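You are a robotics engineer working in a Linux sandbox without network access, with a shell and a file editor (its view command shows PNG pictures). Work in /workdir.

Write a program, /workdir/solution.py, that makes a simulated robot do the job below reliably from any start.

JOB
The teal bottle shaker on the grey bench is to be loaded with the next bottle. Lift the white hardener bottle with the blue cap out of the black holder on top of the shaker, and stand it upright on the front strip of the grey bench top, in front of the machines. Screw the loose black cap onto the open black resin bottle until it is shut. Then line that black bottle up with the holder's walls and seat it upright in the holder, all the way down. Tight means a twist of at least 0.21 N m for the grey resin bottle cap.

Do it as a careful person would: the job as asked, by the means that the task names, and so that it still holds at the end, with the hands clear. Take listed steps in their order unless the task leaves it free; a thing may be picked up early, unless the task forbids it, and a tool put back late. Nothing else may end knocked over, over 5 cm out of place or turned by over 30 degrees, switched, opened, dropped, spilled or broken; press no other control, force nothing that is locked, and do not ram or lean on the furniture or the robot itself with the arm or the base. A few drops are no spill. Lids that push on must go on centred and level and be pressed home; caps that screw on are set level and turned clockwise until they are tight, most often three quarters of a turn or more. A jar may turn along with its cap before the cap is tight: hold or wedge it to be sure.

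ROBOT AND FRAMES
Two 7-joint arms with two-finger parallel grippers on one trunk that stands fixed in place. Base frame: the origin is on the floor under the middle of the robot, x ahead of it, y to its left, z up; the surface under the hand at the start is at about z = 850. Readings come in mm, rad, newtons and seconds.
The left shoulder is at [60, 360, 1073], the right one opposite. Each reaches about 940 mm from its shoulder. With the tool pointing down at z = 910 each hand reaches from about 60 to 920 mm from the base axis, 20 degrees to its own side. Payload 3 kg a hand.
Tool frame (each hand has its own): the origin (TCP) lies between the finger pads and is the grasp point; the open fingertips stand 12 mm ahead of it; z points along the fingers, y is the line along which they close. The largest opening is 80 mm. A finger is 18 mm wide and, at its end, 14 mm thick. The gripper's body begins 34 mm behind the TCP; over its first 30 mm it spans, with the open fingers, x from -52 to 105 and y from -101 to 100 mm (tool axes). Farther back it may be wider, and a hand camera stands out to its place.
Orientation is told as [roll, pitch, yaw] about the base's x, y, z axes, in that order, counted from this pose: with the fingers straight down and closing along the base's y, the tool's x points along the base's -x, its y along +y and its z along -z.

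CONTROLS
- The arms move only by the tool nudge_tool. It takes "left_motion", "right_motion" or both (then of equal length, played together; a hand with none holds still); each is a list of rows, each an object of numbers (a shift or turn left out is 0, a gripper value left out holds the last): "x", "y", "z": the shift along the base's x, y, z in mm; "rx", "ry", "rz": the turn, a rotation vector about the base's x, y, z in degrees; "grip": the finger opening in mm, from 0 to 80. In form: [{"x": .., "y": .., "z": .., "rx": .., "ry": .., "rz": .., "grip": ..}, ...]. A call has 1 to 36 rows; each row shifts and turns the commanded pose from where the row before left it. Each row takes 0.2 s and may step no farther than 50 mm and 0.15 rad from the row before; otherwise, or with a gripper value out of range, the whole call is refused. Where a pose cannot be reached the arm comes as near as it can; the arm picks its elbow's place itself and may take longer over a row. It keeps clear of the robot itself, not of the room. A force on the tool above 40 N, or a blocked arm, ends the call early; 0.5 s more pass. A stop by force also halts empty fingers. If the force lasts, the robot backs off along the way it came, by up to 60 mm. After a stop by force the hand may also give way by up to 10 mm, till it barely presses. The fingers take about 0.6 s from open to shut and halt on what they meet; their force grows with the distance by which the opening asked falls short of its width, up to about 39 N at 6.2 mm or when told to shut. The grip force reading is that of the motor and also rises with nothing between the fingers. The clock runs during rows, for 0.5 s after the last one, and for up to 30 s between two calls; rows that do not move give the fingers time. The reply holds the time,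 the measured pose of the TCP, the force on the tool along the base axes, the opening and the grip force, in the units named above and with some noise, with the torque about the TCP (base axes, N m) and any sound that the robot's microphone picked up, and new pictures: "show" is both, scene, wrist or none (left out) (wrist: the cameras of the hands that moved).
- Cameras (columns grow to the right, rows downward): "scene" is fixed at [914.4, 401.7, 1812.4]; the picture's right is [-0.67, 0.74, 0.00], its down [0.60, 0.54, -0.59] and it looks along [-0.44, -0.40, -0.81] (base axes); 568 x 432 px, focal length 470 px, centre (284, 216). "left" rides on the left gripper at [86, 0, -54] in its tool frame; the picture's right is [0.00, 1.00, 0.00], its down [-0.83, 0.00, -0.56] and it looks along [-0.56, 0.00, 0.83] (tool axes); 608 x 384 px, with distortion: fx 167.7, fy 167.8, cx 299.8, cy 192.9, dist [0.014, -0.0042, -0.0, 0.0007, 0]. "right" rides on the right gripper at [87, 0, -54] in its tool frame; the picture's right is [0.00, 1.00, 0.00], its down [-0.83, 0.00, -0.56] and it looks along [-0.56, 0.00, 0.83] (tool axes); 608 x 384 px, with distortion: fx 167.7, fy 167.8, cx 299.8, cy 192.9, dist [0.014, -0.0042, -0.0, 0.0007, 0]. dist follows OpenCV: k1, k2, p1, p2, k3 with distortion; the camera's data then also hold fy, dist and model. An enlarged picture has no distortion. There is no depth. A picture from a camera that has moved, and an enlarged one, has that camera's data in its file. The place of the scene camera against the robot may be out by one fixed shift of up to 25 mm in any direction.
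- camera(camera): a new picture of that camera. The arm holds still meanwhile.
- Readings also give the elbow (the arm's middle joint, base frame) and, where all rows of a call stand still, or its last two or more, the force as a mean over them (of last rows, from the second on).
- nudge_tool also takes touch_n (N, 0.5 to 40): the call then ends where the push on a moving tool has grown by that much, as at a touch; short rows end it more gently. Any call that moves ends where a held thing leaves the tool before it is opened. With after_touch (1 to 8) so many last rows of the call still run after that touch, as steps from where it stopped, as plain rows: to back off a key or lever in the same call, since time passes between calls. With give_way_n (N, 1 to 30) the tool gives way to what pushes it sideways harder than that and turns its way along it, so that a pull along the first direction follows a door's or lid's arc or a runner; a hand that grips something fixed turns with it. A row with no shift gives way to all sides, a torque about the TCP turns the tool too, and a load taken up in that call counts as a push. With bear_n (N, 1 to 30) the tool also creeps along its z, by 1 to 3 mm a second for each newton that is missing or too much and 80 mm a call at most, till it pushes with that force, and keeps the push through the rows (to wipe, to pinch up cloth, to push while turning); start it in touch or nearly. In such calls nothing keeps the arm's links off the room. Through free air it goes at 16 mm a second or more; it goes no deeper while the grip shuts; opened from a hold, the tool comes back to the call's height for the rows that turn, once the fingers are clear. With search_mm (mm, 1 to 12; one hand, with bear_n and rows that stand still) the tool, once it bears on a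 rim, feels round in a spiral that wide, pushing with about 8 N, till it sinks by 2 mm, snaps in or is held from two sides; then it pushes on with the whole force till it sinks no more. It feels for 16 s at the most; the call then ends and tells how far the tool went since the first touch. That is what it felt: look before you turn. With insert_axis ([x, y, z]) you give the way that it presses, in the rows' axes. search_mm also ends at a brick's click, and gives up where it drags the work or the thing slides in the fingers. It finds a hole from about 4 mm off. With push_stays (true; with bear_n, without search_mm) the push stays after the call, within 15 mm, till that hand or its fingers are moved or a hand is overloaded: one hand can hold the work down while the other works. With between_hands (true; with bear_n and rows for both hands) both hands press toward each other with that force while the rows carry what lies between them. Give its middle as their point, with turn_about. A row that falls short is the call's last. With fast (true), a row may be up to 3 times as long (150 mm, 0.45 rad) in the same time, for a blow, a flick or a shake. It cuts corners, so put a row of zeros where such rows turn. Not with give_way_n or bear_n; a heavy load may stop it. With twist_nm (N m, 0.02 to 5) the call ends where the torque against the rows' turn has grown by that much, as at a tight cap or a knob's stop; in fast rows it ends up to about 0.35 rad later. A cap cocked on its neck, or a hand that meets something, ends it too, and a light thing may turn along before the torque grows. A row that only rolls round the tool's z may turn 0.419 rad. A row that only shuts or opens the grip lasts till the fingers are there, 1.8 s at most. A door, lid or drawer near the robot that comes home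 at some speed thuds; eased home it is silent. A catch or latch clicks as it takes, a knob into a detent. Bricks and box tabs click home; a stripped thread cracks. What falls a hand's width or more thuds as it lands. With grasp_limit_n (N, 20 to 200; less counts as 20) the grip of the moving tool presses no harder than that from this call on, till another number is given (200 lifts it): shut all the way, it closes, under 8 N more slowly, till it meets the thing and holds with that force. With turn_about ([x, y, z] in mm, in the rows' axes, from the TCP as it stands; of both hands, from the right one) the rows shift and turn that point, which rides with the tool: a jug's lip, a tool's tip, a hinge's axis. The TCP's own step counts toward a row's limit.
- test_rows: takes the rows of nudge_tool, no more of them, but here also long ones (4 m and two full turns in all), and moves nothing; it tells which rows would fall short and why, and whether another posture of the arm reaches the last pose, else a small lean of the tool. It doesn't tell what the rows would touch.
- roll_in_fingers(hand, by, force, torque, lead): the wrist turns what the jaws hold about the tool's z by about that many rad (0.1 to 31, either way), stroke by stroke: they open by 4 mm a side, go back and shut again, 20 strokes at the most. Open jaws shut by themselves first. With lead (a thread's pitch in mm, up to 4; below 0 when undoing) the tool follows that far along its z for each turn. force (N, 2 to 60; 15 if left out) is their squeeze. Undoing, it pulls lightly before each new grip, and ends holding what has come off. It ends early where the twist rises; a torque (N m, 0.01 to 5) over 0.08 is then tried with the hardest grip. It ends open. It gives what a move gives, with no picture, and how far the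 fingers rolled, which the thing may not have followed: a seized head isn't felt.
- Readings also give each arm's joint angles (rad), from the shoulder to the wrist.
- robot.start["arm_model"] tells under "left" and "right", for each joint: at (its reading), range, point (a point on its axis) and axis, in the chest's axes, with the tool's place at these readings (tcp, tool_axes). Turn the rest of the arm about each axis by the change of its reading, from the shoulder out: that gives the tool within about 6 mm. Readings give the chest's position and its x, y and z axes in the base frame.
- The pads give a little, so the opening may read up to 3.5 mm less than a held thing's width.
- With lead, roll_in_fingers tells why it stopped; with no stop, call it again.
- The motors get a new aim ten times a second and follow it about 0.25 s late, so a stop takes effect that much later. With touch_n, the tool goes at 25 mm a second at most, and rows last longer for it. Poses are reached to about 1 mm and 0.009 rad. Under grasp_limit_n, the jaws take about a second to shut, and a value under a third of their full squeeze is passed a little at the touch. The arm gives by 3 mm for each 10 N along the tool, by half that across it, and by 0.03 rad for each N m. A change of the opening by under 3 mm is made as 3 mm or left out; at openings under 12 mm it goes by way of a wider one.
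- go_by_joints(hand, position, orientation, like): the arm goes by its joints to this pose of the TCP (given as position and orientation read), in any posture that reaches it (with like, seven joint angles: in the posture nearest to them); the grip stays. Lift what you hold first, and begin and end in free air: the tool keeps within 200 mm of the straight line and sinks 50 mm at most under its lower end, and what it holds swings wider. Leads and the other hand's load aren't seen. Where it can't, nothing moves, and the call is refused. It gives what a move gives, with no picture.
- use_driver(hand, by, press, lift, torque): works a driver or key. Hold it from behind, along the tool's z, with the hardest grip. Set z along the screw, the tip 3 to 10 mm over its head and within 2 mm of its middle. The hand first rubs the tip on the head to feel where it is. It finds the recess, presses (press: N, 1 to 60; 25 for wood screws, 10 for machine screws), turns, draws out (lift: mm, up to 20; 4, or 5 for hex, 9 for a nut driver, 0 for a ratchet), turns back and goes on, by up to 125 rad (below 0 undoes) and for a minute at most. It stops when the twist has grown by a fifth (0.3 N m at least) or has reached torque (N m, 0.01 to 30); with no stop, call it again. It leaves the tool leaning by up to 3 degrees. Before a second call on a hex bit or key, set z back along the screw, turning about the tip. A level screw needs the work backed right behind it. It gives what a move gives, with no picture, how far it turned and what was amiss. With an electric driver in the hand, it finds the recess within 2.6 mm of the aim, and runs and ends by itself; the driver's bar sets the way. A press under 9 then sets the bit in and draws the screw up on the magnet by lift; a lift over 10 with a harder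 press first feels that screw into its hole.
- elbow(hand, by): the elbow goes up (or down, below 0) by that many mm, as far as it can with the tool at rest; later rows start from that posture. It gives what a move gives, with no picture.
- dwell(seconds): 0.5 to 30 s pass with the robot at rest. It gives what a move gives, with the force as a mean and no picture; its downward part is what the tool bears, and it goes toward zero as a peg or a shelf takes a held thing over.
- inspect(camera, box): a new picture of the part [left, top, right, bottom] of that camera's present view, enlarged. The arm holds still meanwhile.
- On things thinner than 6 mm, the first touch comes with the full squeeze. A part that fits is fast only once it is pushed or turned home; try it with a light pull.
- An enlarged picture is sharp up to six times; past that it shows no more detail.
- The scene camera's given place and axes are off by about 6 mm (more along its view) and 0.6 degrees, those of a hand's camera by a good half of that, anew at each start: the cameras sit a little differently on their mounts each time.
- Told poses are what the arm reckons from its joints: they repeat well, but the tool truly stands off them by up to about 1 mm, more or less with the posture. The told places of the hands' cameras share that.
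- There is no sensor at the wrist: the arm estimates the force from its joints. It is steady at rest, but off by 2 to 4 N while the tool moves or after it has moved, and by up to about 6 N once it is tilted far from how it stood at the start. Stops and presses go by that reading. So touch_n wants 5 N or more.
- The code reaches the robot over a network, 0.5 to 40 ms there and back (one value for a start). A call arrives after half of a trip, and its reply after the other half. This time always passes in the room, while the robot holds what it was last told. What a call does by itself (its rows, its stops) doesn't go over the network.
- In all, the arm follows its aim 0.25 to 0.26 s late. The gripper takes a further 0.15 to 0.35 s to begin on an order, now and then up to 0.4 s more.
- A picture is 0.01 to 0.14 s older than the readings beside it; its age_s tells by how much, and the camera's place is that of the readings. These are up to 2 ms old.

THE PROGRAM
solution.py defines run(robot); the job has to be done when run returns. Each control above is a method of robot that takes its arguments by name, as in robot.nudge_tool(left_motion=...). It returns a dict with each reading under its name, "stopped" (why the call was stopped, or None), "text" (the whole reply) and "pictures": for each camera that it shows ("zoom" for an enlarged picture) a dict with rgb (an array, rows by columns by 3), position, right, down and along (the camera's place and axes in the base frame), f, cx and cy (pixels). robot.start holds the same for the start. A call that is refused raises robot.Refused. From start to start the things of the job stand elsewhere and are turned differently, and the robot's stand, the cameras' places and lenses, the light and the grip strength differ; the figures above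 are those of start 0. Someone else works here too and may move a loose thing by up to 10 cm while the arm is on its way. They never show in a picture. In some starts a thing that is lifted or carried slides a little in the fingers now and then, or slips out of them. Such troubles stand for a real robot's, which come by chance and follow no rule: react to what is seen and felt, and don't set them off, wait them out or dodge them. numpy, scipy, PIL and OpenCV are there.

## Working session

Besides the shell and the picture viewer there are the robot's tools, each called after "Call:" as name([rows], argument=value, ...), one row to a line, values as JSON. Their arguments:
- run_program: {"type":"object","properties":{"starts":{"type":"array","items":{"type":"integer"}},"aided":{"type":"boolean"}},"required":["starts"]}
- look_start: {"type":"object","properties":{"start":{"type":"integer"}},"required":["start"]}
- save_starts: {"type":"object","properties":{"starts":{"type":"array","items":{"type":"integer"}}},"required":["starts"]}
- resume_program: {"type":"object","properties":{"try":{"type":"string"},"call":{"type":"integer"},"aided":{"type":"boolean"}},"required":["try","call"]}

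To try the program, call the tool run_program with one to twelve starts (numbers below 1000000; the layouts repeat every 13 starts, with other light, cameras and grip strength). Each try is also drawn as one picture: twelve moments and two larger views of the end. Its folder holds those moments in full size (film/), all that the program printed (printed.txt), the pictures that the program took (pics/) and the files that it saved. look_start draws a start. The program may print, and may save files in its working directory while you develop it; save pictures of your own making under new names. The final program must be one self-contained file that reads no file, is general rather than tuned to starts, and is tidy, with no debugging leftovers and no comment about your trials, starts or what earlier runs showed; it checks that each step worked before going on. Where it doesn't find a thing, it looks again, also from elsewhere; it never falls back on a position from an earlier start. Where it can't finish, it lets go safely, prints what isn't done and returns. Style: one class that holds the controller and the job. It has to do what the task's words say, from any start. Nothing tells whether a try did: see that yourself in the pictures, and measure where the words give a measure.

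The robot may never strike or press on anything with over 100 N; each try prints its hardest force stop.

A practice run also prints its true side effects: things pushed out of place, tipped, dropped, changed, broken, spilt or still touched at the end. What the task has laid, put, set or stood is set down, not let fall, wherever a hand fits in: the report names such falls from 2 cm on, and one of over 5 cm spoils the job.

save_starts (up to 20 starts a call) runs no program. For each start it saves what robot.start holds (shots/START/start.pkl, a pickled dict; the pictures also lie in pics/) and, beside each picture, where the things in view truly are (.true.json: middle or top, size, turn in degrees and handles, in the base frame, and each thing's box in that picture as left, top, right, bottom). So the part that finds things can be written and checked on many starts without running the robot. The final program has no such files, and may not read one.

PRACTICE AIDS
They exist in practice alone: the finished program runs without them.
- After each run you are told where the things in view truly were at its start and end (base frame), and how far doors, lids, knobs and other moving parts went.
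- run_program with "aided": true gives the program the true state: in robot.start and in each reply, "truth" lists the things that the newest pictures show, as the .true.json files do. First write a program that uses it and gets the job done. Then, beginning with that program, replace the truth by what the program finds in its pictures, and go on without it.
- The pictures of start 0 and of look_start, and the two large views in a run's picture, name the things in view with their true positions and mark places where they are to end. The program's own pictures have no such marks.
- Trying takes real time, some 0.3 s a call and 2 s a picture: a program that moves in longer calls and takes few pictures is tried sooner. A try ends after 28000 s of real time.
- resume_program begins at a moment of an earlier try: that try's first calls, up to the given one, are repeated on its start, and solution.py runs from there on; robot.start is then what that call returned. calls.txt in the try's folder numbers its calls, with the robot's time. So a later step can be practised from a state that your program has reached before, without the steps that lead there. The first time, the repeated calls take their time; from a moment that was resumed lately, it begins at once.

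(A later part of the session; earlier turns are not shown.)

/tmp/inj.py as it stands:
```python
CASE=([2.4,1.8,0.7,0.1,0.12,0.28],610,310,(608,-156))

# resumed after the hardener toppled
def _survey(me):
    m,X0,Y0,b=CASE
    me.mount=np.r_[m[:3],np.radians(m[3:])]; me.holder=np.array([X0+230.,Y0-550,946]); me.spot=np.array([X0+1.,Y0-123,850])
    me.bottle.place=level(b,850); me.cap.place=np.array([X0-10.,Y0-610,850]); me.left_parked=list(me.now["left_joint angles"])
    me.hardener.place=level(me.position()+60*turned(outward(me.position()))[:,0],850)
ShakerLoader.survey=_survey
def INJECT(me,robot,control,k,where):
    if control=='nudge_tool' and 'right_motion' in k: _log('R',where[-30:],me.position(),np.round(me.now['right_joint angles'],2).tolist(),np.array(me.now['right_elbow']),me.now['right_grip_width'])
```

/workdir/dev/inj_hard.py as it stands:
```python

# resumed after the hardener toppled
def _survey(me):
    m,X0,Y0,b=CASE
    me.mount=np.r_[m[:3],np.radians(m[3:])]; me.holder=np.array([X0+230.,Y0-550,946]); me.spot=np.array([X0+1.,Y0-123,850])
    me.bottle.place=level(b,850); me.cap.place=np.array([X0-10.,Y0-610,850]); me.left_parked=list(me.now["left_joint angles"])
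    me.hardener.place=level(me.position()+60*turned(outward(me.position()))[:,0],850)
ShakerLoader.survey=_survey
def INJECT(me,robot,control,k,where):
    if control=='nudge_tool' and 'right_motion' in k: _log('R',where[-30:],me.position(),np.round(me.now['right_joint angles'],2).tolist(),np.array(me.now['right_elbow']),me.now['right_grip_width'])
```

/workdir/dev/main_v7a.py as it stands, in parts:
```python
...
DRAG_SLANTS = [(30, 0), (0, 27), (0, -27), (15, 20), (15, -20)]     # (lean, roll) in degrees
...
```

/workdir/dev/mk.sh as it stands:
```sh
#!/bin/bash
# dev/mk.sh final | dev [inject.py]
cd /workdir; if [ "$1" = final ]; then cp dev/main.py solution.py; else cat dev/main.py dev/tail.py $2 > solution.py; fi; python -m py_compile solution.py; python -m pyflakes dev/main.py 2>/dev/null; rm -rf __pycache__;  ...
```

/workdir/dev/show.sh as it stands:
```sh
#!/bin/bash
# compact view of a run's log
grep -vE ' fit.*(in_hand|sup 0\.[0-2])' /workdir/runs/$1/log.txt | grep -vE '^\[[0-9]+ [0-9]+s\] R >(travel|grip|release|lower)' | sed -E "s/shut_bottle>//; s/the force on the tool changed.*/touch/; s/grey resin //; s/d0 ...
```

```bash
cd /workdir; dev/show.sh 050_start531 170 | grep -vE "fit.*sup 0\.[0-4]" | head -20; dev/show.sh 040_start531 170 | sed -n 10,30p
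```

```text
[1 69s] R r>find_bottle>look_from>travel [ 520.5   98.8 1229.4] [0.52, 0.07, 0.27, 1.69, -0.03, 1.04, 0.02] [ 136.9 -290.  1382.9] 80.2
[3 70s] fit1 unload_hardener>pick_hardener>find_bottle>find>locate hardener [596.  210.6 882. ] tilt 90.0 sup 0.69 err [ -31.1   54.6 -105. ] ttilt 90
[5 70s] R hardener>find>look_from>travel [ 520.7   98.8 1230.6] [0.52, 0.07, 0.27, 1.68, -0.02, 1.04, 0.01] [ 136.9 -290.  1382.9] 80.2
[7 74s] fit2 unload_hardener>pick_hardener>find>locate resin bottle [ 608.4 -155.9  850.4] tilt 0.2 sup 0.88 err [-0.1  0.4  0.4] ttilt 0
[7 74s] PRINT Could not stand the hardener on the front strip: there is no room for the hand at the hardener
[8 74s] R r>find_bottle>look_from>travel [ 551.8 -177.2 1229.7] [0.36, -0.32, -0.0, 2.12, -0.0, 1.0, 0.0] [  40. -368. 1399.] 80.2
[10 78s] fit3 unload_hardener>pick_hardener>find_bottle>find>locate hardener [596.3 210.8 882. ] tilt 90.0 sup 0.69 err [ -30.5   55.  -105. ] ttilt 90
[12 78s] R hardener>find>look_from>travel [ 425.4  177.8 1229.6] [0.64, 0.08, 0.35, 1.68, -0.03, 1.04, 0.01] [ 124.  -276.9 1382. ] 80.2
[14 83s] fit4 unload_hardener>pick_hardener>find>locate resin bottle [ 608.4 -156.1  850.4] tilt 0.2 sup 0.85 err [-0.2  0.3  0.4] ttilt 0
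[14 83s] PRINT Could not stand the hardener on the front strip: there is no room for the hand at the hardener
[15 83s] R r>find_bottle>look_from>travel [ 551.5 -176.3 1230.6] [0.32, -0.32, 0.03, 2.12, 0.01, 0.99, -0.01] [  38.2 -365.  1399.1] 80.2
[20 87s] R d_bottle>find>look_from>travel [ 425.5  178.  1229.8] [0.61, 0.08, 0.38, 1.68, -0.04, 1.05, 0.03] [ 125. -277. 1382.] 80.2
[25 89s] R d_bottle>find>look_from>travel [ 425.8  177.6 1230. ] [0.61, 0.07, 0.38, 1.69, -0.03, 1.03, 0.02] [ 124.1 -278.  1383. ] 80.2
[27 92s] fit11 unload_hardener>pick_hardener>find_bottle>find>locate hardener [596.5 211.  882. ] tilt 90.0 sup 0.69 err [ -30.3   55.1 -105. ] ttilt 90
[29 92s] R hardener>find>look_from>travel [ 454.   156.3 1230.3] [0.5, 0.15, 0.38, 1.56, 0.22, 1.22, -0.93] [ 152.9 -274.1 1374. ] 80.2
[31 96s] fit12 unload_hardener>pick_hardener>find>locate resin bottle [ 608.2 -155.9  850.3] tilt 0.2 sup 0.87 err [-0.3  0.4  0.3] ttilt 0
[31 96s] PRINT Could not stand the hardener on the front strip: there is no room for the hand at the hardener
[32 96s] R r>find_bottle>look_from>travel [ 551.5 -177.  1230.5] [0.2, -0.33, 0.13, 2.12, 0.06, 0.99, -0.04] [  34.1 -354.  1397.9] 80.2
[37 100s] R d_bottle>find>look_from>travel [ 425.3  177.1 1230.2] [0.5, 0.08, 0.5, 1.68, -0.05, 1.05, 0.03] [ 127.  -279.1 1381.9] 80.2
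[42 102s] R d_bottle>find>look_from>travel [ 426.4  177.1 1230.5] [0.5, 0.08, 0.49, 1.68, -0.04, 1.04, 0.03] [ 126. -279. 1382.] 80.2
[33 29s] fit10 survey>locate resin bottle [ 607.7 -159.4  848.8] tilt 0.5 sup 0.91 err [-1.6 -2.9 -1.2] ttilt 0
[33 29s] mount [2.4 1.8 0.7] [0.1, 0.12, 0.28] worst 0.28 [4, 4]
[38 33s] fit11 survey>find>locate hardener [ 836.  -236.   945.7] tilt 0.2 sup 1.00 err [ 1.   0.4 -0.3] ttilt 0
[41 37s] spot [610.6 186.8 850. ] [610.0, 310.0, 850.0]
[45 41s] fit12 unload_hardener>find>locate hardener [ 835.4 -235.3  946. ] tilt 0.0 sup 1.00 err [0.3 0.7 0. ] ttilt 0
[50 47s] fit13 unload_hardener>pick>confirm>stands>locate hardener [ 834.9 -235.6  946. ] tilt 0.2 sup 0.97 err [-0.4  0.4  0. ] ttilt 0
[59 62s] SLID hardener bottle [ -49.5   88.9 -303.1   90. ] was [ -0.9   0.1 -63.2   0. ] tcp [ 610.5  187.1 1185.1]
[59 62s] nudge_tool unload_hardener>put_down>lower_onto>travel [ 610.5  187.1 1185.1] w 0.0 ['heard: thud, thud']
```

View /workdir/runs/050_start531/film.png

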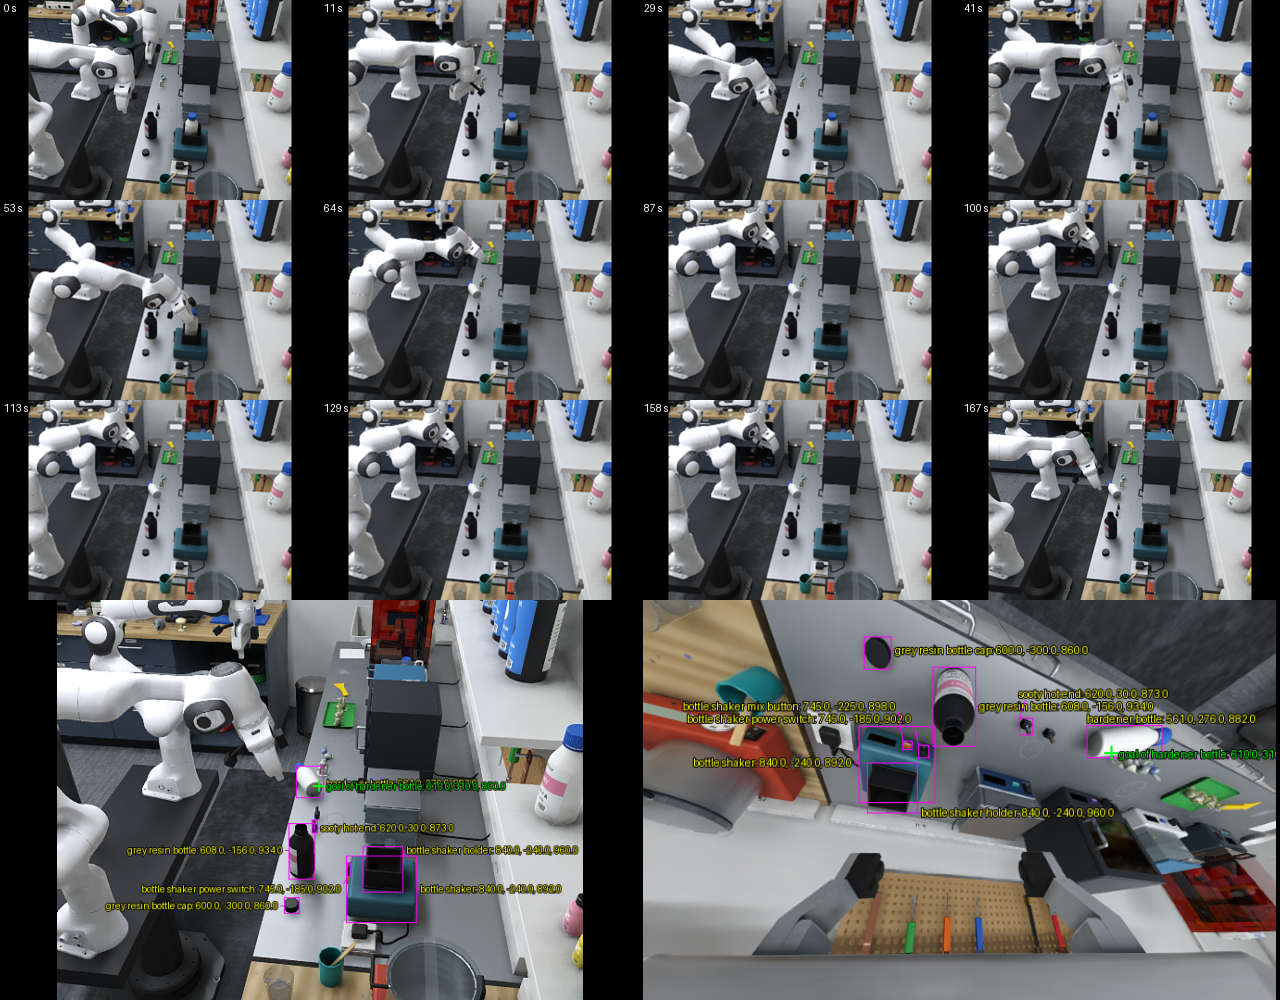

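```bash
cd /workdir
head -3 runs/044_start527/calls.txt; ls runs/044_start527; grep -E "mount|SLID" runs/040_start527/log.txt | cut -c1-170; head -5 runs/044_start527/log.txt | cut -c1-170; grep -E "fit.*resin bottle" runs/040_start527/log.txt | tail -2 | cut -c1-170; grep -E "spot" runs/040_start527/log.txt; tail -8 runs/040_start527/calls.txt
```

```text
1 3.5 s nudge_tool
2 3.5 s camera
3 3.9 s inspect
calls.txt
f001.pkl
f002.pkl
f003.pkl
f004.pkl
f005.pkl
f006.pkl
f007.pkl
f008.pkl
f009.pkl
f010.pkl
f011.pkl
f012.pkl
f013.pkl
f014.pkl
f015.pkl
f016.pkl
f017.pkl
f018.pkl
f019.pkl
f020.pkl
f021.pkl
f022.pkl
f023.pkl
f024.pkl
f025.pkl
f026.pkl
f027.pkl
f028.pkl
f029.pkl
f030.pkl
f031.pkl
f032.pkl
f033.pkl
f034.pkl
f035.pkl
f036.pkl
f037.pkl
f038.pkl
f039.pkl
f040.pkl
f041.pkl
f042.pkl
f043.pkl
f044.pkl
f045.pkl
f046.pkl
f047.pkl
f048.pkl
f049.pkl
film
film.png
log.txt
pics
printed.txt
solution.py
[33 28s] mount [-4.4 -3.3 -2.6] [-0.01, 0.32, -0.09] worst 0.24 [4, 4]
[56 61s] SLID hardener bottle [  64.5  -59.6 -303.1   90. ] was [  0.7  -0.1 -63.8   0. ] tcp [ 501.5  236.6 1185.1]
[1 146s] R clear_hands>release>grip [ 529.8  198.6 1184.5] [0.53, 0.46, 0.37, 1.25, 0.12, 1.24, 1.13] [ 224.9 -228.1 1322.2] 54.0
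[3 150s] R r>find_bottle>look_from>travel [ 529.6  198.7 1185. ] [0.53, 0.46, 0.37, 1.25, 0.12, 1.24, 1.13] [ 224.9 -228.1 1322.2] 79.8
[5 152s] fit1 unload_hardener>pick_hardener>find_bottle>find>locate hardener [400.3 244.6 882.1] d0 [-3.2 -2.8  0.1] tilt 90.0 sup 0.72 err [ 59.1 -22.  -91. ] ttilt 90
[7 152s] R hardener>find>look_from>travel [ 477.8  136.5 1229.9] [0.43, 0.07, 0.46, 1.69, -0.03, 1.04, 0.02] [ 133.  -286.9 1383.1] 79.8
[9 156s] fit2 unload_hardener>pick_hardener>find>locate resin bottle [ 533.4 -104.7  850.6] d0 [2.4 0.3 0.6] tilt 0.2 sup 0.92 err [-0.1 -0.1  0.6] ttilt 0
[26 23s] fit8 survey>locate resin bottle [ 537.6 -102.   850.1] d0 [1.6 0.6 0.1] tilt 0.1 sup 0.87 err [4.2 3.1 0.1] ttilt 0
[33 28s] fit10 survey>locate resin bottle [ 537.2 -101.   851. ] d0 [-0.8 -0.4  1. ] tilt 0.0 sup 0.88 err [4.2 4.1 1. ] ttilt 0
[41 37s] spot [502.  235.4 850. ] [510.0, 360.0, 850.0]
54 54.1 s nudge_tool
55 58.4 s nudge_tool
56 61.1 s nudge_tool
57 62.8 s nudge_tool
58 64.8 s dwell
59 66.3 s nudge_tool
60 67.2 s nudge_tool
61 67.2 s camera
```

```bash
cd /workdir; (echo "CASE=([-4.4,-3.3,-2.6,-0.01,0.32,-0.09],510,360,(533,-105))"; sed "s/if control=='nudge_tool' and 'right_motion' in k:/if control=='go_by_joints' or (control=='nudge_tool' and 'right_motion' in k):/" dev/inj_hard.py) > /tmp/inj.py; dev/mk.sh dev /tmp/inj.py
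```

```text
1198 solution.py
```

Call:
resume_program(try="040_start527", call=56, aided=true)

```text
start 527: the program ran to its end; ended at 358 s after 147 calls; force stops 0; side effects: epoxy b/cap was dropped, not set down; picture: runs/051_start527/film.png
truly, at the start (base frame, mm): hardener bottle middle [740.0, -190.0, 1020.0], turned 90.0 degrees; resin bench front edge top [510.0, 360.0, 850.0], turned -90.0 degrees; grey resin bottle middle [533.0, -105.0, 934.0], turned -131.0 degrees; hardener bottle cap middle [740.0, -190.0, 1087.0], turned 90.0 degrees; stirring stick middle [646.0, -460.0, 920.0], turned 90.0 degrees; ultrasonic cleaner lid middle [754.0, 130.0, 1005.0], turned to -0.0 degrees (shut 0.0, open 95.0); bottle shaker plug middle [690.0, -345.0, 882.0], turned 90.0 degrees; bottle shaker holder middle [740.0, -190.0, 960.0], slid to -0.0 (shut -8.0, open 8.0); stirrer pot middle [630.0, -460.0, 890.0], turned 90.0 degrees; bottle shaker mix button middle [645.0, -175.0, 898.0], slid to -0.0 (shut 0.0, open 3.0); curing chamber door middle [662.0, 466.0, 1044.0], turned to 0.0 degrees (shut 0.0, open 110.0); grey resin bottle cap middle [500.0, -250.0, 860.0], turned 90.0 degrees; ultrasonic cleaner power switch middle [674.0, 200.0, 902.0], turned to -7.0 degrees (shut -7.0, open 7.0); vacuum pot power switch middle [725.0, -495.0, 905.0], turned to -7.0 degrees (shut -7.0, open 7.0); bottle shaker power switch middle [645.0, -135.0, 902.0], turned to -7.0 degrees (shut -7.0, open 7.0); ultrasonic cleaner clean button middle [674.0, 155.0, 898.0], slid to -0.0 (shut 0.0, open 3.0)
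truly, at the end (base frame, mm): hardener bottle middle [512.0, 236.0, 924.0], turned -143.0 degrees; resin bench front edge top [510.0, 360.0, 850.0], turned -90.0 degrees; grey resin bottle middle [740.0, -190.0, 1030.0], turned -90.0 degrees; hardener bottle cap middle [512.0, 236.0, 991.0], turned -143.0 degrees; sooty hot end middle [515.0, 137.0, 873.0], turned -104.0 degrees; ultrasonic cleaner lid middle [754.0, 130.0, 1005.0], turned to -0.0 degrees (shut 0.0, open 95.0); sooty hot end middle [520.0, 80.0, 873.0], turned -90.0 degrees; ultrasonic cleaner power switch middle [674.0, 200.0, 902.0], turned to -7.0 degrees (shut -7.0, open 7.0); ultrasonic cleaner clean button middle [674.0, 155.0, 898.0], slid to -0.0 (shut 0.0, open 3.0); curing chamber door middle [662.0, 466.0, 1044.0], turned to 0.0 degrees (shut 0.0, open 110.0); washed resin rabbit middle [514.0, 510.0, 882.0], turned -90.0 degrees; washed resin castle middle [510.0, 410.0, 882.0], turned -90.0 degrees
truly, parts that move: ultrasonic cleaner lid turns from 0 (shut) to 95 (open) degrees: -0 at the start, -0 to -0 on the way, -0 at the end; bottle shaker holder slides from -8 (shut) to 8 (open) mm: -0 at the start, -0 to -0 on the way, -0 at the end; bottle shaker mix button slides from 0 (shut) to 3 (open) mm: -0 at the start, -0 to -0 on the way, -0 at the end; curing chamber door turns from 0 (shut) to 110 (open) degrees: 0 at the start, 0 to 0 on the way, 0 at the end; ultrasonic cleaner power switch turns from -7 (shut) to 7 (open) degrees: -7 at the start, -7 to -7 on the way, -7 at the end; vacuum pot power switch turns from -7 (shut) to 7 (open) degrees: -7 at the start, -7 to -7 on the way, -7 at the end; bottle shaker power switch turns from -7 (shut) to 7 (open) degrees: -7 at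 the start, -7 to -7 on the way, -7 at the end; ultrasonic cleaner clean button slides from 0 (shut) to 3 (open) mm: -0 at the start, -0 to -0 on the way, -0 at the end
The shaker is loaded.
```

```bash
cd /workdir; grep -nE " R .*(swing|clear_hands)|go_by" runs/051_start527/log.txt | cut -c1-190 | head; grep -E " R " runs/051_start527/log.txt | awk 'NR%4==0' | cut -c1-150 | sed -n 4,30p
```

```text
1:[1 61s] R clear_hands>release>grip [ 501.7  236.6 1185.1] [0.54, 0.26, 0.43, 1.72, -0.22, 0.48, 0.14] [ 175.1 -251.  1358. ] 0.0
83:[59 185s] R clear_hands>rise [467.8 228.4 994.5] [2.24, 1.62, -1.42, 1.97, 0.62, 0.1, 1.06] [ -71.9  -63.1 1043.9] 79.4
84:[60 187s] R clear_hands>swing [ 467.7  228.9 1185.6] [2.26, 1.32, -1.63, 1.93, 0.5, 0.21, 0.83] [ -69.8  -71.9 1155. ] 79.4
100:[80 223s] R ut_bottle>take_from_side>swing [ 532.9 -254.5 1055.5] [0.4, -0.09, -0.25, 2.19, 0.2, 1.2, -2.29] [ 115.9 -358.2 1395.1] 38.8
121:[107 292s] R clear_hands>rise [ 532.3 -104.8 1015.5] [0.41, 0.03, 0.09, 2.18, -0.0, 0.93, -0.37] [ 141.2 -317.1 1385.9] 79.4
122:[108 294s] R clear_hands>stand_by>travel [ 532.  -105.2 1185.2] [0.4, -0.09, 0.09, 1.88, 0.01, 1.35, -0.38] [ 107.2 -332.  1394.9] 79.4
123:[113 304s] R lear_hands>withdraw_left>swing [ 533.6 -253.8 1185. ] [0.35, -0.15, -0.2, 1.92, 0.18, 1.52, -2.23] [  98.  -363.9 1396.8] 79.4
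150:[144 352s] R clear_hands>rise [ 716.6 -195.7 1141.4] [0.36, 0.1, -0.12, 1.98, 0.02, 0.47, -0.01] [ 169.  -328.8 1379.1] 79.4
[27 118s] R ener>draw_bottle_out>drag>grip [517.8 199.7 949.2] [0.47, 0.55, 0.44, 1.85, 0.19, 0.34, -0.77] [ 247.9 -226.2 1304.1] 80.2
[31 127s] R _hardener>draw_bottle_out>drag [465.3 218.6 954.5] [0.54, 0.49, 0.44, 1.94, 0.18, 0.29, -0.67] [ 226.1 -219.1 1316.9] 0.0
[38 134s] R hardener>find>look_from>travel [ 510.4  108.  1229.9] [0.48, 0.07, 0.34, 1.69, -0.03, 1.03, 0.03] [ 135.9 -289.9 1382.9] 79.8
[44 156s] R rdener>pick_hardener>take>grip [529.  197.9 882.6] [0.54, 0.71, 0.34, 1.65, 0.13, 0.6, 1.0] [ 272.9 -199.  1262. ] 54.0
[48 168s] R unload_hardener>carry_low [ 591.2   14.8 1186.3] [2.07, 1.32, -1.65, 2.03, 2.08, 0.19, -0.79] [ -12.8  -53.1 1156.9] 38.0
[54 175s] R down>lower_onto>lower_to_touch [ 511.2  237.2 1070. ] [2.12, 1.57, -1.51, 1.84, 0.82, 0.15, 0.78] [ -33.9  -47.1 1069. ] 38.0
[60 187s] R clear_hands>swing [ 467.7  228.9 1185.6] [2.26, 1.32, -1.63, 1.93, 0.5, 0.21, 0.83] [ -69.8  -71.9 1155. ] 79.4
[68 198s] R e>pick_cap>pick>descend>travel [ 499.3 -249.7 1130.4] [0.36, -0.33, -0.11, 2.27, -0.04, 1.2, -1.29] [  40.  -377.  1398.9] 79.4
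[74 216s] R shut_bottle>pick_cap>pick>take [ 500.2 -250.4  866.1] [0.33, 0.11, -0.08, 2.56, 0.02, 0.46, -1.16] [ 172.9 -327.9 1377.9] 38.8
[80 223s] R ut_bottle>take_from_side>swing [ 532.9 -254.5 1055.5] [0.4, -0.09, -0.25, 2.19, 0.2, 1.2, -2.29] [ 115.9 -358.2 1395.1] 38.8
[98 248s] R set_cap_on_neck>lower_to_touch [ 533.1 -104.6 1042. ] [0.5, -0.0, 0.0, 2.15, -0.0, 0.99, -1.07] [ 132.1 -320.9 1389.1] 38.8
[102 257s] R shut_bottle>screw_cap>grip [ 533.  -105.3 1018.5] [0.49, 0.02, 0.0, 2.18, 0.0, 0.93, -1.08] [ 140.  -317.1 1386.9] 80.2
[107 292s] R clear_hands>rise [ 532.3 -104.8 1015.5] [0.41, 0.03, 0.09, 2.18, -0.0, 0.93, -0.37] [ 141.2 -317.1 1385.9] 79.4
[115 312s] R t_bottle>measure_holder>travel [ 692.  -202.2 1185. ] [0.32, 0.08, -0.08, 1.79, 0.0, 0.93, -0.0] [ 162.9 -332.1 1382.1] 79.4
[123 318s] R at_bottle>turn_to_walls>travel [ 466.4 -129.1 1185.1] [0.45, -0.4, 0.07, 2.24, 0.0, 1.13, 0.16] [  15.  -375.9 1396. ] 79.4
[131 330s] R seat_bottle>pick [ 509.  -92. 1044.] [0.09, -0.15, 0.55, 2.38, -0.73, 0.75, 1.65] [  79.1 -315.  1395.9] 79.4
[135 338s] R tle>put_down>lower_onto>travel [ 561.4 -190.3 1090.5] [0.35, -0.27, -0.04, 2.55, -0.21, 0.25, 0.26] [  56.1 -365.  1399.9] 39.5
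[141 351s] R seat_bottle>put_down>let_go [ 741.6 -189.9 1104.2] [0.35, 0.21, -0.11, 1.93, 0.04, 0.4, -0.03] [ 200.  -317.9 1365.1] 79.4
```

```bash
cd /workdir; dev/mk.sh final; cp dev/main.py dev/main_v7.py; sed -n 18,54p solution.py; grep -n "def drag" -A52 solution.py
```

```text
1125 solution.py
UP = np.array([0.0, 0.0, 1.0])
UPRIGHT = np.eye(3)
LYING = Rotation.from_euler("y", 90, degrees=True).as_matrix()
FINGERS_DOWN = np.diag([-1.0, 1.0, -1.0])
SIDE_GRIP = Rotation.from_euler("yz", [-90, -10], degrees=True).as_matrix() @ np.diag([1, -1, -1])
AHEAD = SIDE_GRIP[:, 2]
RIGHT_SHOULDER = np.array([60.0, -360.0])
RIGHT_PARK = np.array([500.0, -310.0, 1230.0])
RIGHT_POSTURE = [0.0, -0.35, 0.1, 2.0, 0.0, 1.5, 0.1]
LEFT_PARK = np.array([300.0, 560.0, 1230.0])
LEFT_SIDE_POSTURE = [1.6, -0.1, -0.6, 2.45, -2.2, 1.1, -0.65]
HAND_BOXES = np.array([[[-52, -101, -250], [52, 101, -34]],     # the gripper's body, in tool axes
                       [[0, -40, -250], [110, 40, -34]]])       # its camera
HAND_CORNERS = np.array([corner for box in HAND_BOXES for corner in product(*box.T)])
HAND_YAWS = range(-50, 190, 10)
HAND_LENGTH = 210               # from the wrist to the TCP
WRIST_REACH = 700               # from the shoulder, level, at the height of travel
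DRAG_SLANTS = [(30, 0), (0, 27), (0, -27), (15, 20), (15, -20)]     # (lean, roll) in degrees
OPEN = 80
ROUND_CAP = 35.5                # the least opening on a cap; the bare neck is narrower
PALM_ROOM = 7                   # the TCP stops short of a bottle's axis, for the palm to clear it

BENCH_Z = 850.0
WORK_AREA = np.array([600.0, -150.0, BENCH_Z])  # the middle of the first search
HOLDER_FLOOR_Z = BENCH_Z + 96
TRAVEL_Z = BENCH_Z + 335        # a bottle that hangs from the hand clears the machines
CAP_TRAVEL_Z = BENCH_Z + 205    # the cap clears the bottles
LOOK_Z = BENCH_Z + 380
HOVER = 83                      # a load's foot over the place that it is lowered onto
STRIP_MIDDLE = 80               # from the bench's front edge
ROW_FRONT = 66                  # the row of machines begins this far before the shaker's middle
LABEL_HALF_ANGLE = 76           # degrees
TIGHT_NM = 0.4
LEAST_TURN = 3.0                # rad; a cap that is tight sooner is cocked
ATTEMPTS = 8


738:    def drag(self, seen, strokes, obstacles):
739-        """Presses the shut fingertips on a thing's top, and draws them along by a level shift.
740-
741-        Of the strokes (top, shift), the first that has room and keeps it on the bench is made.
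742-        Tells whether there was one."""
743-        middle = seen.foot + seen.shape.z[-1] / 2 * seen.axes[:, 2]
744-        for top, shift in strokes:
745-            stance = clear_stance([top + 10 * UP, top + shift + 10 * UP], DRAG_SLANTS, obstacles, 5)
746-            if stance and (middle + shift)[0] > self.spot[0] - 45:
747-                break
748-        else:
749-            return False
750-        self.descend(top + 35 * UP, tool(*stance))
751-        self.grip(0)
752-        if self.lower_to_touch(30):
753-            stroke = [{"x": shift[0] / 12, "y": shift[1] / 12}] * 12
754-            self.rows("right", [{"z": -3}] + stroke + [{}])
755-        self.move(self.position() + 30 * UP, step=8)
756-        self.release()
757-        return True
758-
759-    def draw_cap_out(self, cap, obstacles):
760-        """Drags the cap toward the open. One that stands on its edge is thereby tipped over."""
761-        if lies(cap):
762-            top = cap.foot + cap.shape.z.mean() * cap.axes[:, 2] + cap.shape.radius * UP
763-            ways = [cap.axes[:, 2], -cap.axes[:, 2]]
764-        else:
765-            top = cap.foot + cap.shape.z[-1] * UP
766-            ways = [turned(angle)[:, 0] for angle in range(0, 360, 30)]
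767-        ways.sort(key=lambda way: -np.linalg.norm(obstacles.points - top - 45 * way, axis=1).min())
768-        if not self.drag(cap, [(top, 45 * way) for way in ways], obstacles):
769-            self.stand_bottle_aside()
770-
771-    def stand_bottle_aside(self):
772-        """Moves the open bottle, just over the bench, to where it leaves most room at the cap."""
773-        places = [self.apron() + [-75, shift, 0] for shift in (-50, 150)]
774-        place = max(places, key=lambda place: apart(place, self.cap.place))
775-        if apart(place, self.bottle.place) < 15:
776-            raise RuntimeError("there is no room for the hand at the cap")
777-        self.pick(self.bottle, tool(90))
778-        self.move(place + (OPEN_BOTTLE.hold + 20) * UP, step=12)
779-        if not self.lower_to_touch(35):
780-            raise RuntimeError("the resin bottle does not come to rest on the bench")
781-        self.bottle.place = place
782-        self.let_go()
783-
784-    def draw_bottle_out(self, bottle, obstacles):
785-        """Rolls or slides a lying bottle away from the machines."""
786-        _, across, along = bottle.axes.T
787-        back = min((across, -across, along, -along), key=lambda way: way[0])
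788-        ridge = bottle.foot + bottle.shape.radius * UP
789-        tops = [ridge + height * along - lead * back for lead in (8, 0) for height in (65, 92, 25)]
790-        if not self.drag(bottle, [(top, 55 * back) for top in tops], obstacles):
```

Call:
run_program(starts=[550,551,552,553,554,555,556,557,558,559,560,561], aided=false)

```text
start 550: the program ran to its end; ended at 237 s after 149 calls; force stops 0; side effects: none; picture: runs/052_start550/film.png
truly, at the start (base frame, mm): hardener bottle middle [790.0, -190.0, 1020.0], turned 90.0 degrees; resin bench front edge top [560.0, 360.0, 850.0], turned -90.0 degrees; grey resin bottle middle [564.0, -86.0, 934.0], turned -156.0 degrees; hardener bottle cap middle [790.0, -190.0, 1087.0], turned 90.0 degrees; ultrasonic cleaner lid middle [804.0, 130.0, 1005.0], turned to -0.0 degrees (shut 0.0, open 95.0); ultrasonic cleaner clean button middle [724.0, 155.0, 898.0], slid to -0.0 (shut 0.0, open 3.0); ultrasonic cleaner power switch middle [724.0, 200.0, 902.0], turned to -7.0 degrees (shut -7.0, open 7.0); bottle shaker holder middle [790.0, -190.0, 960.0], slid to -0.0 (shut -8.0, open 8.0); sooty hot end middle [570.0, 150.0, 873.0], turned -90.0 degrees; sooty hot end middle [570.0, 80.0, 873.0], turned -90.0 degrees; stirring stick middle [696.0, -460.0, 920.0], turned 90.0 degrees; bottle shaker mix button middle [695.0, -175.0, 898.0], slid to -0.0 (shut 0.0, open 3.0); bottle shaker plug middle [740.0, -345.0, 882.0], turned 90.0 degrees; bottle shaker power switch middle [695.0, -135.0, 902.0], turned to -7.0 degrees (shut -7.0, open 7.0); curing chamber door middle [712.0, 466.0, 1044.0], turned to 0.0 degrees (shut 0.0, open 110.0); grey resin bottle cap middle [550.0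, -250.0, 860.0], turned 90.0 degrees
truly, at the end (base frame, mm): hardener bottle middle [561.0, 235.0, 924.0], turned 127.0 degrees; resin bench front edge top [560.0, 360.0, 850.0], turned -90.0 degrees; grey resin bottle middle [791.0, -192.0, 1030.0], turned 180.0 degrees; hardener bottle cap middle [561.0, 235.0, 991.0], turned 127.0 degrees; sooty hot end middle [570.0, 150.0, 873.0], turned -90.0 degrees; sooty hot end middle [570.0, 80.0, 873.0], turned -90.0 degrees; ultrasonic cleaner lid middle [804.0, 130.0, 1005.0], turned to -0.0 degrees (shut 0.0, open 95.0); ultrasonic cleaner clean button middle [724.0, 155.0, 898.0], slid to -0.0 (shut 0.0, open 3.0); ultrasonic cleaner power switch middle [724.0, 200.0, 902.0], turned to -7.0 degrees (shut -7.0, open 7.0); curing chamber door middle [712.0, 466.0, 1044.0], turned to 0.0 degrees (shut 0.0, open 110.0); washed resin rabbit middle [564.0, 510.0, 882.0], turned -90.0 degrees
truly, parts that move: ultrasonic cleaner lid turns from 0 (shut) to 95 (open) degrees: -0 at the start, -0 to -0 on the way, -0 at the end; ultrasonic cleaner clean button slides from 0 (shut) to 3 (open) mm: -0 at the start, -0 to -0 on the way, -0 at the end; ultrasonic cleaner power switch turns from -7 (shut) to 7 (open) degrees: -7 at the start, -7 to -7 on the way, -7 at the end; bottle shaker holder slides from -8 (shut) to 8 (open) mm: -0 at the start, -0.3 to -0 on the way, -0.3 at the end; bottle shaker mix button slides from 0 (shut) to 3 (open) mm: -0 at the start, -0 to -0 on the way, -0 at the end; bottle shaker power switch turns from -7 (shut) to 7 (open) degrees: -7 at the start, -7 to -7 on the way, -7 at the end; curing chamber door turns from 0 (shut) to 110 (open) degrees: 0 at the start, 0 to 0 on the way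, 0 at the end; vacuum pot power switch turns from -7 (shut) to 7 (open) degrees: -7 at the start, -7 to -7 on the way, -7 at the end
The shaker is loaded.

start 551: the program ran to its end; ended at 235 s after 148 calls; force stops 0; side effects: none; picture: runs/052_start551/film.png
truly, at the start (base frame, mm): hardener bottle middle [792.0, -234.0, 1020.0], turned -165.0 degrees; resin bench front edge top [560.0, 310.0, 850.0], turned -90.0 degrees; grey resin bottle middle [554.0, -168.0, 934.0], turned 165.0 degrees; ultrasonic cleaner lid middle [804.0, 80.0, 1005.0], turned to -0.0 degrees (shut 0.0, open 95.0); hardener bottle cap middle [792.0, -234.0, 1087.0], turned -165.0 degrees; grey resin bottle cap middle [550.0, -300.0, 860.0], turned 90.0 degrees; sooty hot end middle [570.0, 100.0, 873.0], turned -90.0 degrees; sooty hot end middle [570.0, 30.0, 873.0], turned -90.0 degrees; ultrasonic cleaner clean button middle [724.0, 105.0, 898.0], slid to -0.0 (shut 0.0, open 3.0); ultrasonic cleaner power switch middle [724.0, 150.0, 902.0], turned to -7.0 degrees (shut -7.0, open 7.0); bottle shaker mix button middle [695.0, -225.0, 898.0], slid to -0.0 (shut 0.0, open 3.0); bottle shaker power switch middle [695.0, -185.0, 902.0], turned to -7.0 degrees (shut -7.0, open 7.0); bottle shaker holder middle [790.0, -240.0, 960.0], slid to -0.0 (shut -8.0, open 8.0); stirring stick middle [696.0, -510.0, 920.0], turned 90.0 degrees; bottle shaker plug middle [740.0, -395.0, 882.0], turned 90.0 degrees; curing chamber door middle [712.0, 416.0, 1044.0], turned to 0.0 degrees (shut 0.0, open 110.0)
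truly, at the end (base frame, mm): hardener bottle middle [558.0, 185.0, 924.0], turned -127.0 degrees; resin bench front edge top [560.0, 310.0, 850.0], turned -90.0 degrees; grey resin bottle middle [791.0, -241.0, 1030.0], turned -177.0 degrees; hardener bottle cap middle [558.0, 185.0, 991.0], turned -127.0 degrees; sooty hot end middle [570.0, 100.0, 873.0], turned -90.0 degrees; ultrasonic cleaner lid middle [804.0, 80.0, 1005.0], turned to -0.0 degrees (shut 0.0, open 95.0); sooty hot end middle [570.0, 30.0, 873.0], turned -90.0 degrees; ultrasonic cleaner power switch middle [724.0, 150.0, 902.0], turned to -7.0 degrees (shut -7.0, open 7.0); ultrasonic cleaner clean button middle [724.0, 105.0, 898.0], slid to -0.0 (shut 0.0, open 3.0); curing chamber door middle [712.0, 416.0, 1044.0], turned to 0.0 degrees (shut 0.0, open 110.0); washed resin castle middle [560.0, 360.0, 882.0], turned -90.0 degrees
truly, parts that move: ultrasonic cleaner lid turns from 0 (shut) to 95 (open) degrees: -0 at the start, -0 to -0 on the way, -0 at the end; ultrasonic cleaner clean button slides from 0 (shut) to 3 (open) mm: -0 at the start, -0 to -0 on the way, -0 at the end; ultrasonic cleaner power switch turns from -7 (shut) to 7 (open) degrees: -7 at the start, -7 to -7 on the way, -7 at the end; bottle shaker mix button slides from 0 (shut) to 3 (open) mm: -0 at the start, -0 to -0 on the way, -0 at the end; bottle shaker power switch turns from -7 (shut) to 7 (open) degrees: -7 at the start, -7 to -7 on the way, -7 at the end; bottle shaker holder slides from -8 (shut) to 8 (open) mm: -0 at the start, -0 to -0 on the way, -0 at the end; curing chamber door turns from 0 (shut) to 110 (open) degrees: 0 at the start, 0 to 0 on the way, 0 at the end; vacuum pot power switch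 turns from -7 (shut) to 7 (open) degrees: -7 at the start, -7 to -7 on the way, -7 at the end
The shaker is loaded.

start 552: the program ran to its end; ended at 338 s after 193 calls; force stops 0; side effects: none; picture: runs/052_start552/film.png
truly, at the start (base frame, mm): hardener bottle middle [840.0, -190.0, 1020.0], turned 90.0 degrees; resin bench front edge top [610.0, 360.0, 850.0], turned -90.0 degrees; grey resin bottle middle [640.0, -98.0, 934.0], turned 62.0 degrees; bottle shaker holder well top [840.0, -190.0, 946.0], turned -90.0 degrees; grey resin bottle cap middle [600.0, -250.0, 860.0], turned 90.0 degrees; sooty hot end middle [620.0, 150.0, 873.0], turned -90.0 degrees; sooty hot end middle [620.0, 80.0, 873.0], turned -90.0 degrees; ultrasonic cleaner lid middle [854.0, 130.0, 1005.0], turned to -0.0 degrees (shut 0.0, open 95.0); ultrasonic cleaner clean button middle [774.0, 155.0, 898.0], slid to -0.0 (shut 0.0, open 3.0); ultrasonic cleaner power switch middle [774.0, 200.0, 902.0], turned to -7.0 degrees (shut -7.0, open 7.0); mixing cup middle [620.0, -530.0, 893.0], turned -110.0 degrees; hardener bottle cap middle [840.0, -190.0, 1087.0], turned 90.0 degrees; bottle shaker mix button middle [745.0, -175.0, 898.0], slid to -0.0 (shut 0.0, open 3.0); stirring stick middle [746.0, -460.0, 920.0], turned 90.0 degrees; bottle shaker power switch middle [745.0, -135.0, 902.0], turned to -7.0 degrees (shut -7.0, open 7.0)
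truly, at the end (base frame, mm): hardener bottle middle [610.0, 241.0, 924.0], turned 125.0 degrees; resin bench front edge top [610.0, 360.0, 850.0], turned -90.0 degrees; grey resin bottle middle [840.0, -189.0, 1030.0], turned -90.0 degrees; bottle shaker holder well top [840.0, -190.0, 946.0], turned -90.0 degrees; hardener bottle cap middle [610.0, 241.0, 991.0], turned 125.0 degrees; sooty hot end middle [620.0, 150.0, 873.0], turned -90.0 degrees; sooty hot end middle [620.0, 80.0, 873.0], turned -90.0 degrees; ultrasonic cleaner lid middle [854.0, 130.0, 1005.0], turned to -0.0 degrees (shut 0.0, open 95.0); ultrasonic cleaner clean button middle [774.0, 155.0, 898.0], slid to -0.0 (shut 0.0, open 3.0); ultrasonic cleaner power switch middle [774.0, 200.0, 902.0], turned to -7.0 degrees (shut -7.0, open 7.0)
truly, parts that move: ultrasonic cleaner lid turns from 0 (shut) to 95 (open) degrees: -0 at the start, -0 to -0 on the way, -0 at the end; ultrasonic cleaner clean button slides from 0 (shut) to 3 (open) mm: -0 at the start, -0 to -0 on the way, -0 at the end; ultrasonic cleaner power switch turns from -7 (shut) to 7 (open) degrees: -7 at the start, -7 to -7 on the way, -7 at the end; bottle shaker mix button slides from 0 (shut) to 3 (open) mm: -0 at the start, -0 to -0 on the way, -0 at the end; bottle shaker power switch turns from -7 (shut) to 7 (open) degrees: -7 at the start, -7 to -7 on the way, -7 at the end; bottle shaker holder slides from -8 (shut) to 8 (open) mm: -0 at the start, -0.4 to -0 on the way, -0.3 at the end; vacuum pot power switch turns from -7 (shut) to 7 (open) degrees: -7 at the start, -7 to -7 on the way, -7 at the end; curing chamber door turns from 0 (shut) to 110 (open) degrees: 0 at the start, 0 to 0 on the way, 0 at the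 end
Could not seat the resin bottle in the holder: the resin bottle slipped out of the fingers
The shaker is loaded.

start 553: the program ran to its end; ended at 263 s after 167 calls; force stops 0; side effects: none; picture: runs/052_start553/film.png
truly, at the start (base frame, mm): hardener bottle middle [740.0, -190.0, 1020.0], turned 90.0 degrees; resin bench front edge top [510.0, 360.0, 850.0], turned -90.0 degrees; grey resin bottle middle [533.0, -105.0, 934.0], turned -131.0 degrees; bottle shaker holder well top [740.0, -190.0, 946.0], turned -90.0 degrees; ultrasonic cleaner lid middle [754.0, 130.0, 1005.0], turned to -0.0 degrees (shut 0.0, open 95.0); ultrasonic cleaner power switch middle [674.0, 200.0, 902.0], turned to -7.0 degrees (shut -7.0, open 7.0); curing chamber door middle [662.0, 466.0, 1044.0], turned to 0.0 degrees (shut 0.0, open 110.0); ultrasonic cleaner clean button middle [674.0, 155.0, 898.0], slid to -0.0 (shut 0.0, open 3.0); hardener bottle cap middle [740.0, -190.0, 1087.0], turned 90.0 degrees; sooty hot end middle [520.0, 150.0, 873.0], turned -90.0 degrees; sooty hot end middle [520.0, 80.0, 873.0], turned -90.0 degrees; grey resin bottle cap middle [500.0, -250.0, 860.0], turned 90.0 degrees; stirring stick middle [646.0, -460.0, 920.0], turned 90.0 degrees; curing chamber cure button middle [655.0, 462.0, 896.0], slid to -0.0 (shut 0.0, open 3.0); washed resin castle middle [510.0, 410.0, 882.0], turned -90.0 degrees; mixing cup middle [520.0, -530.0, 893.0], turned -110.0 degrees
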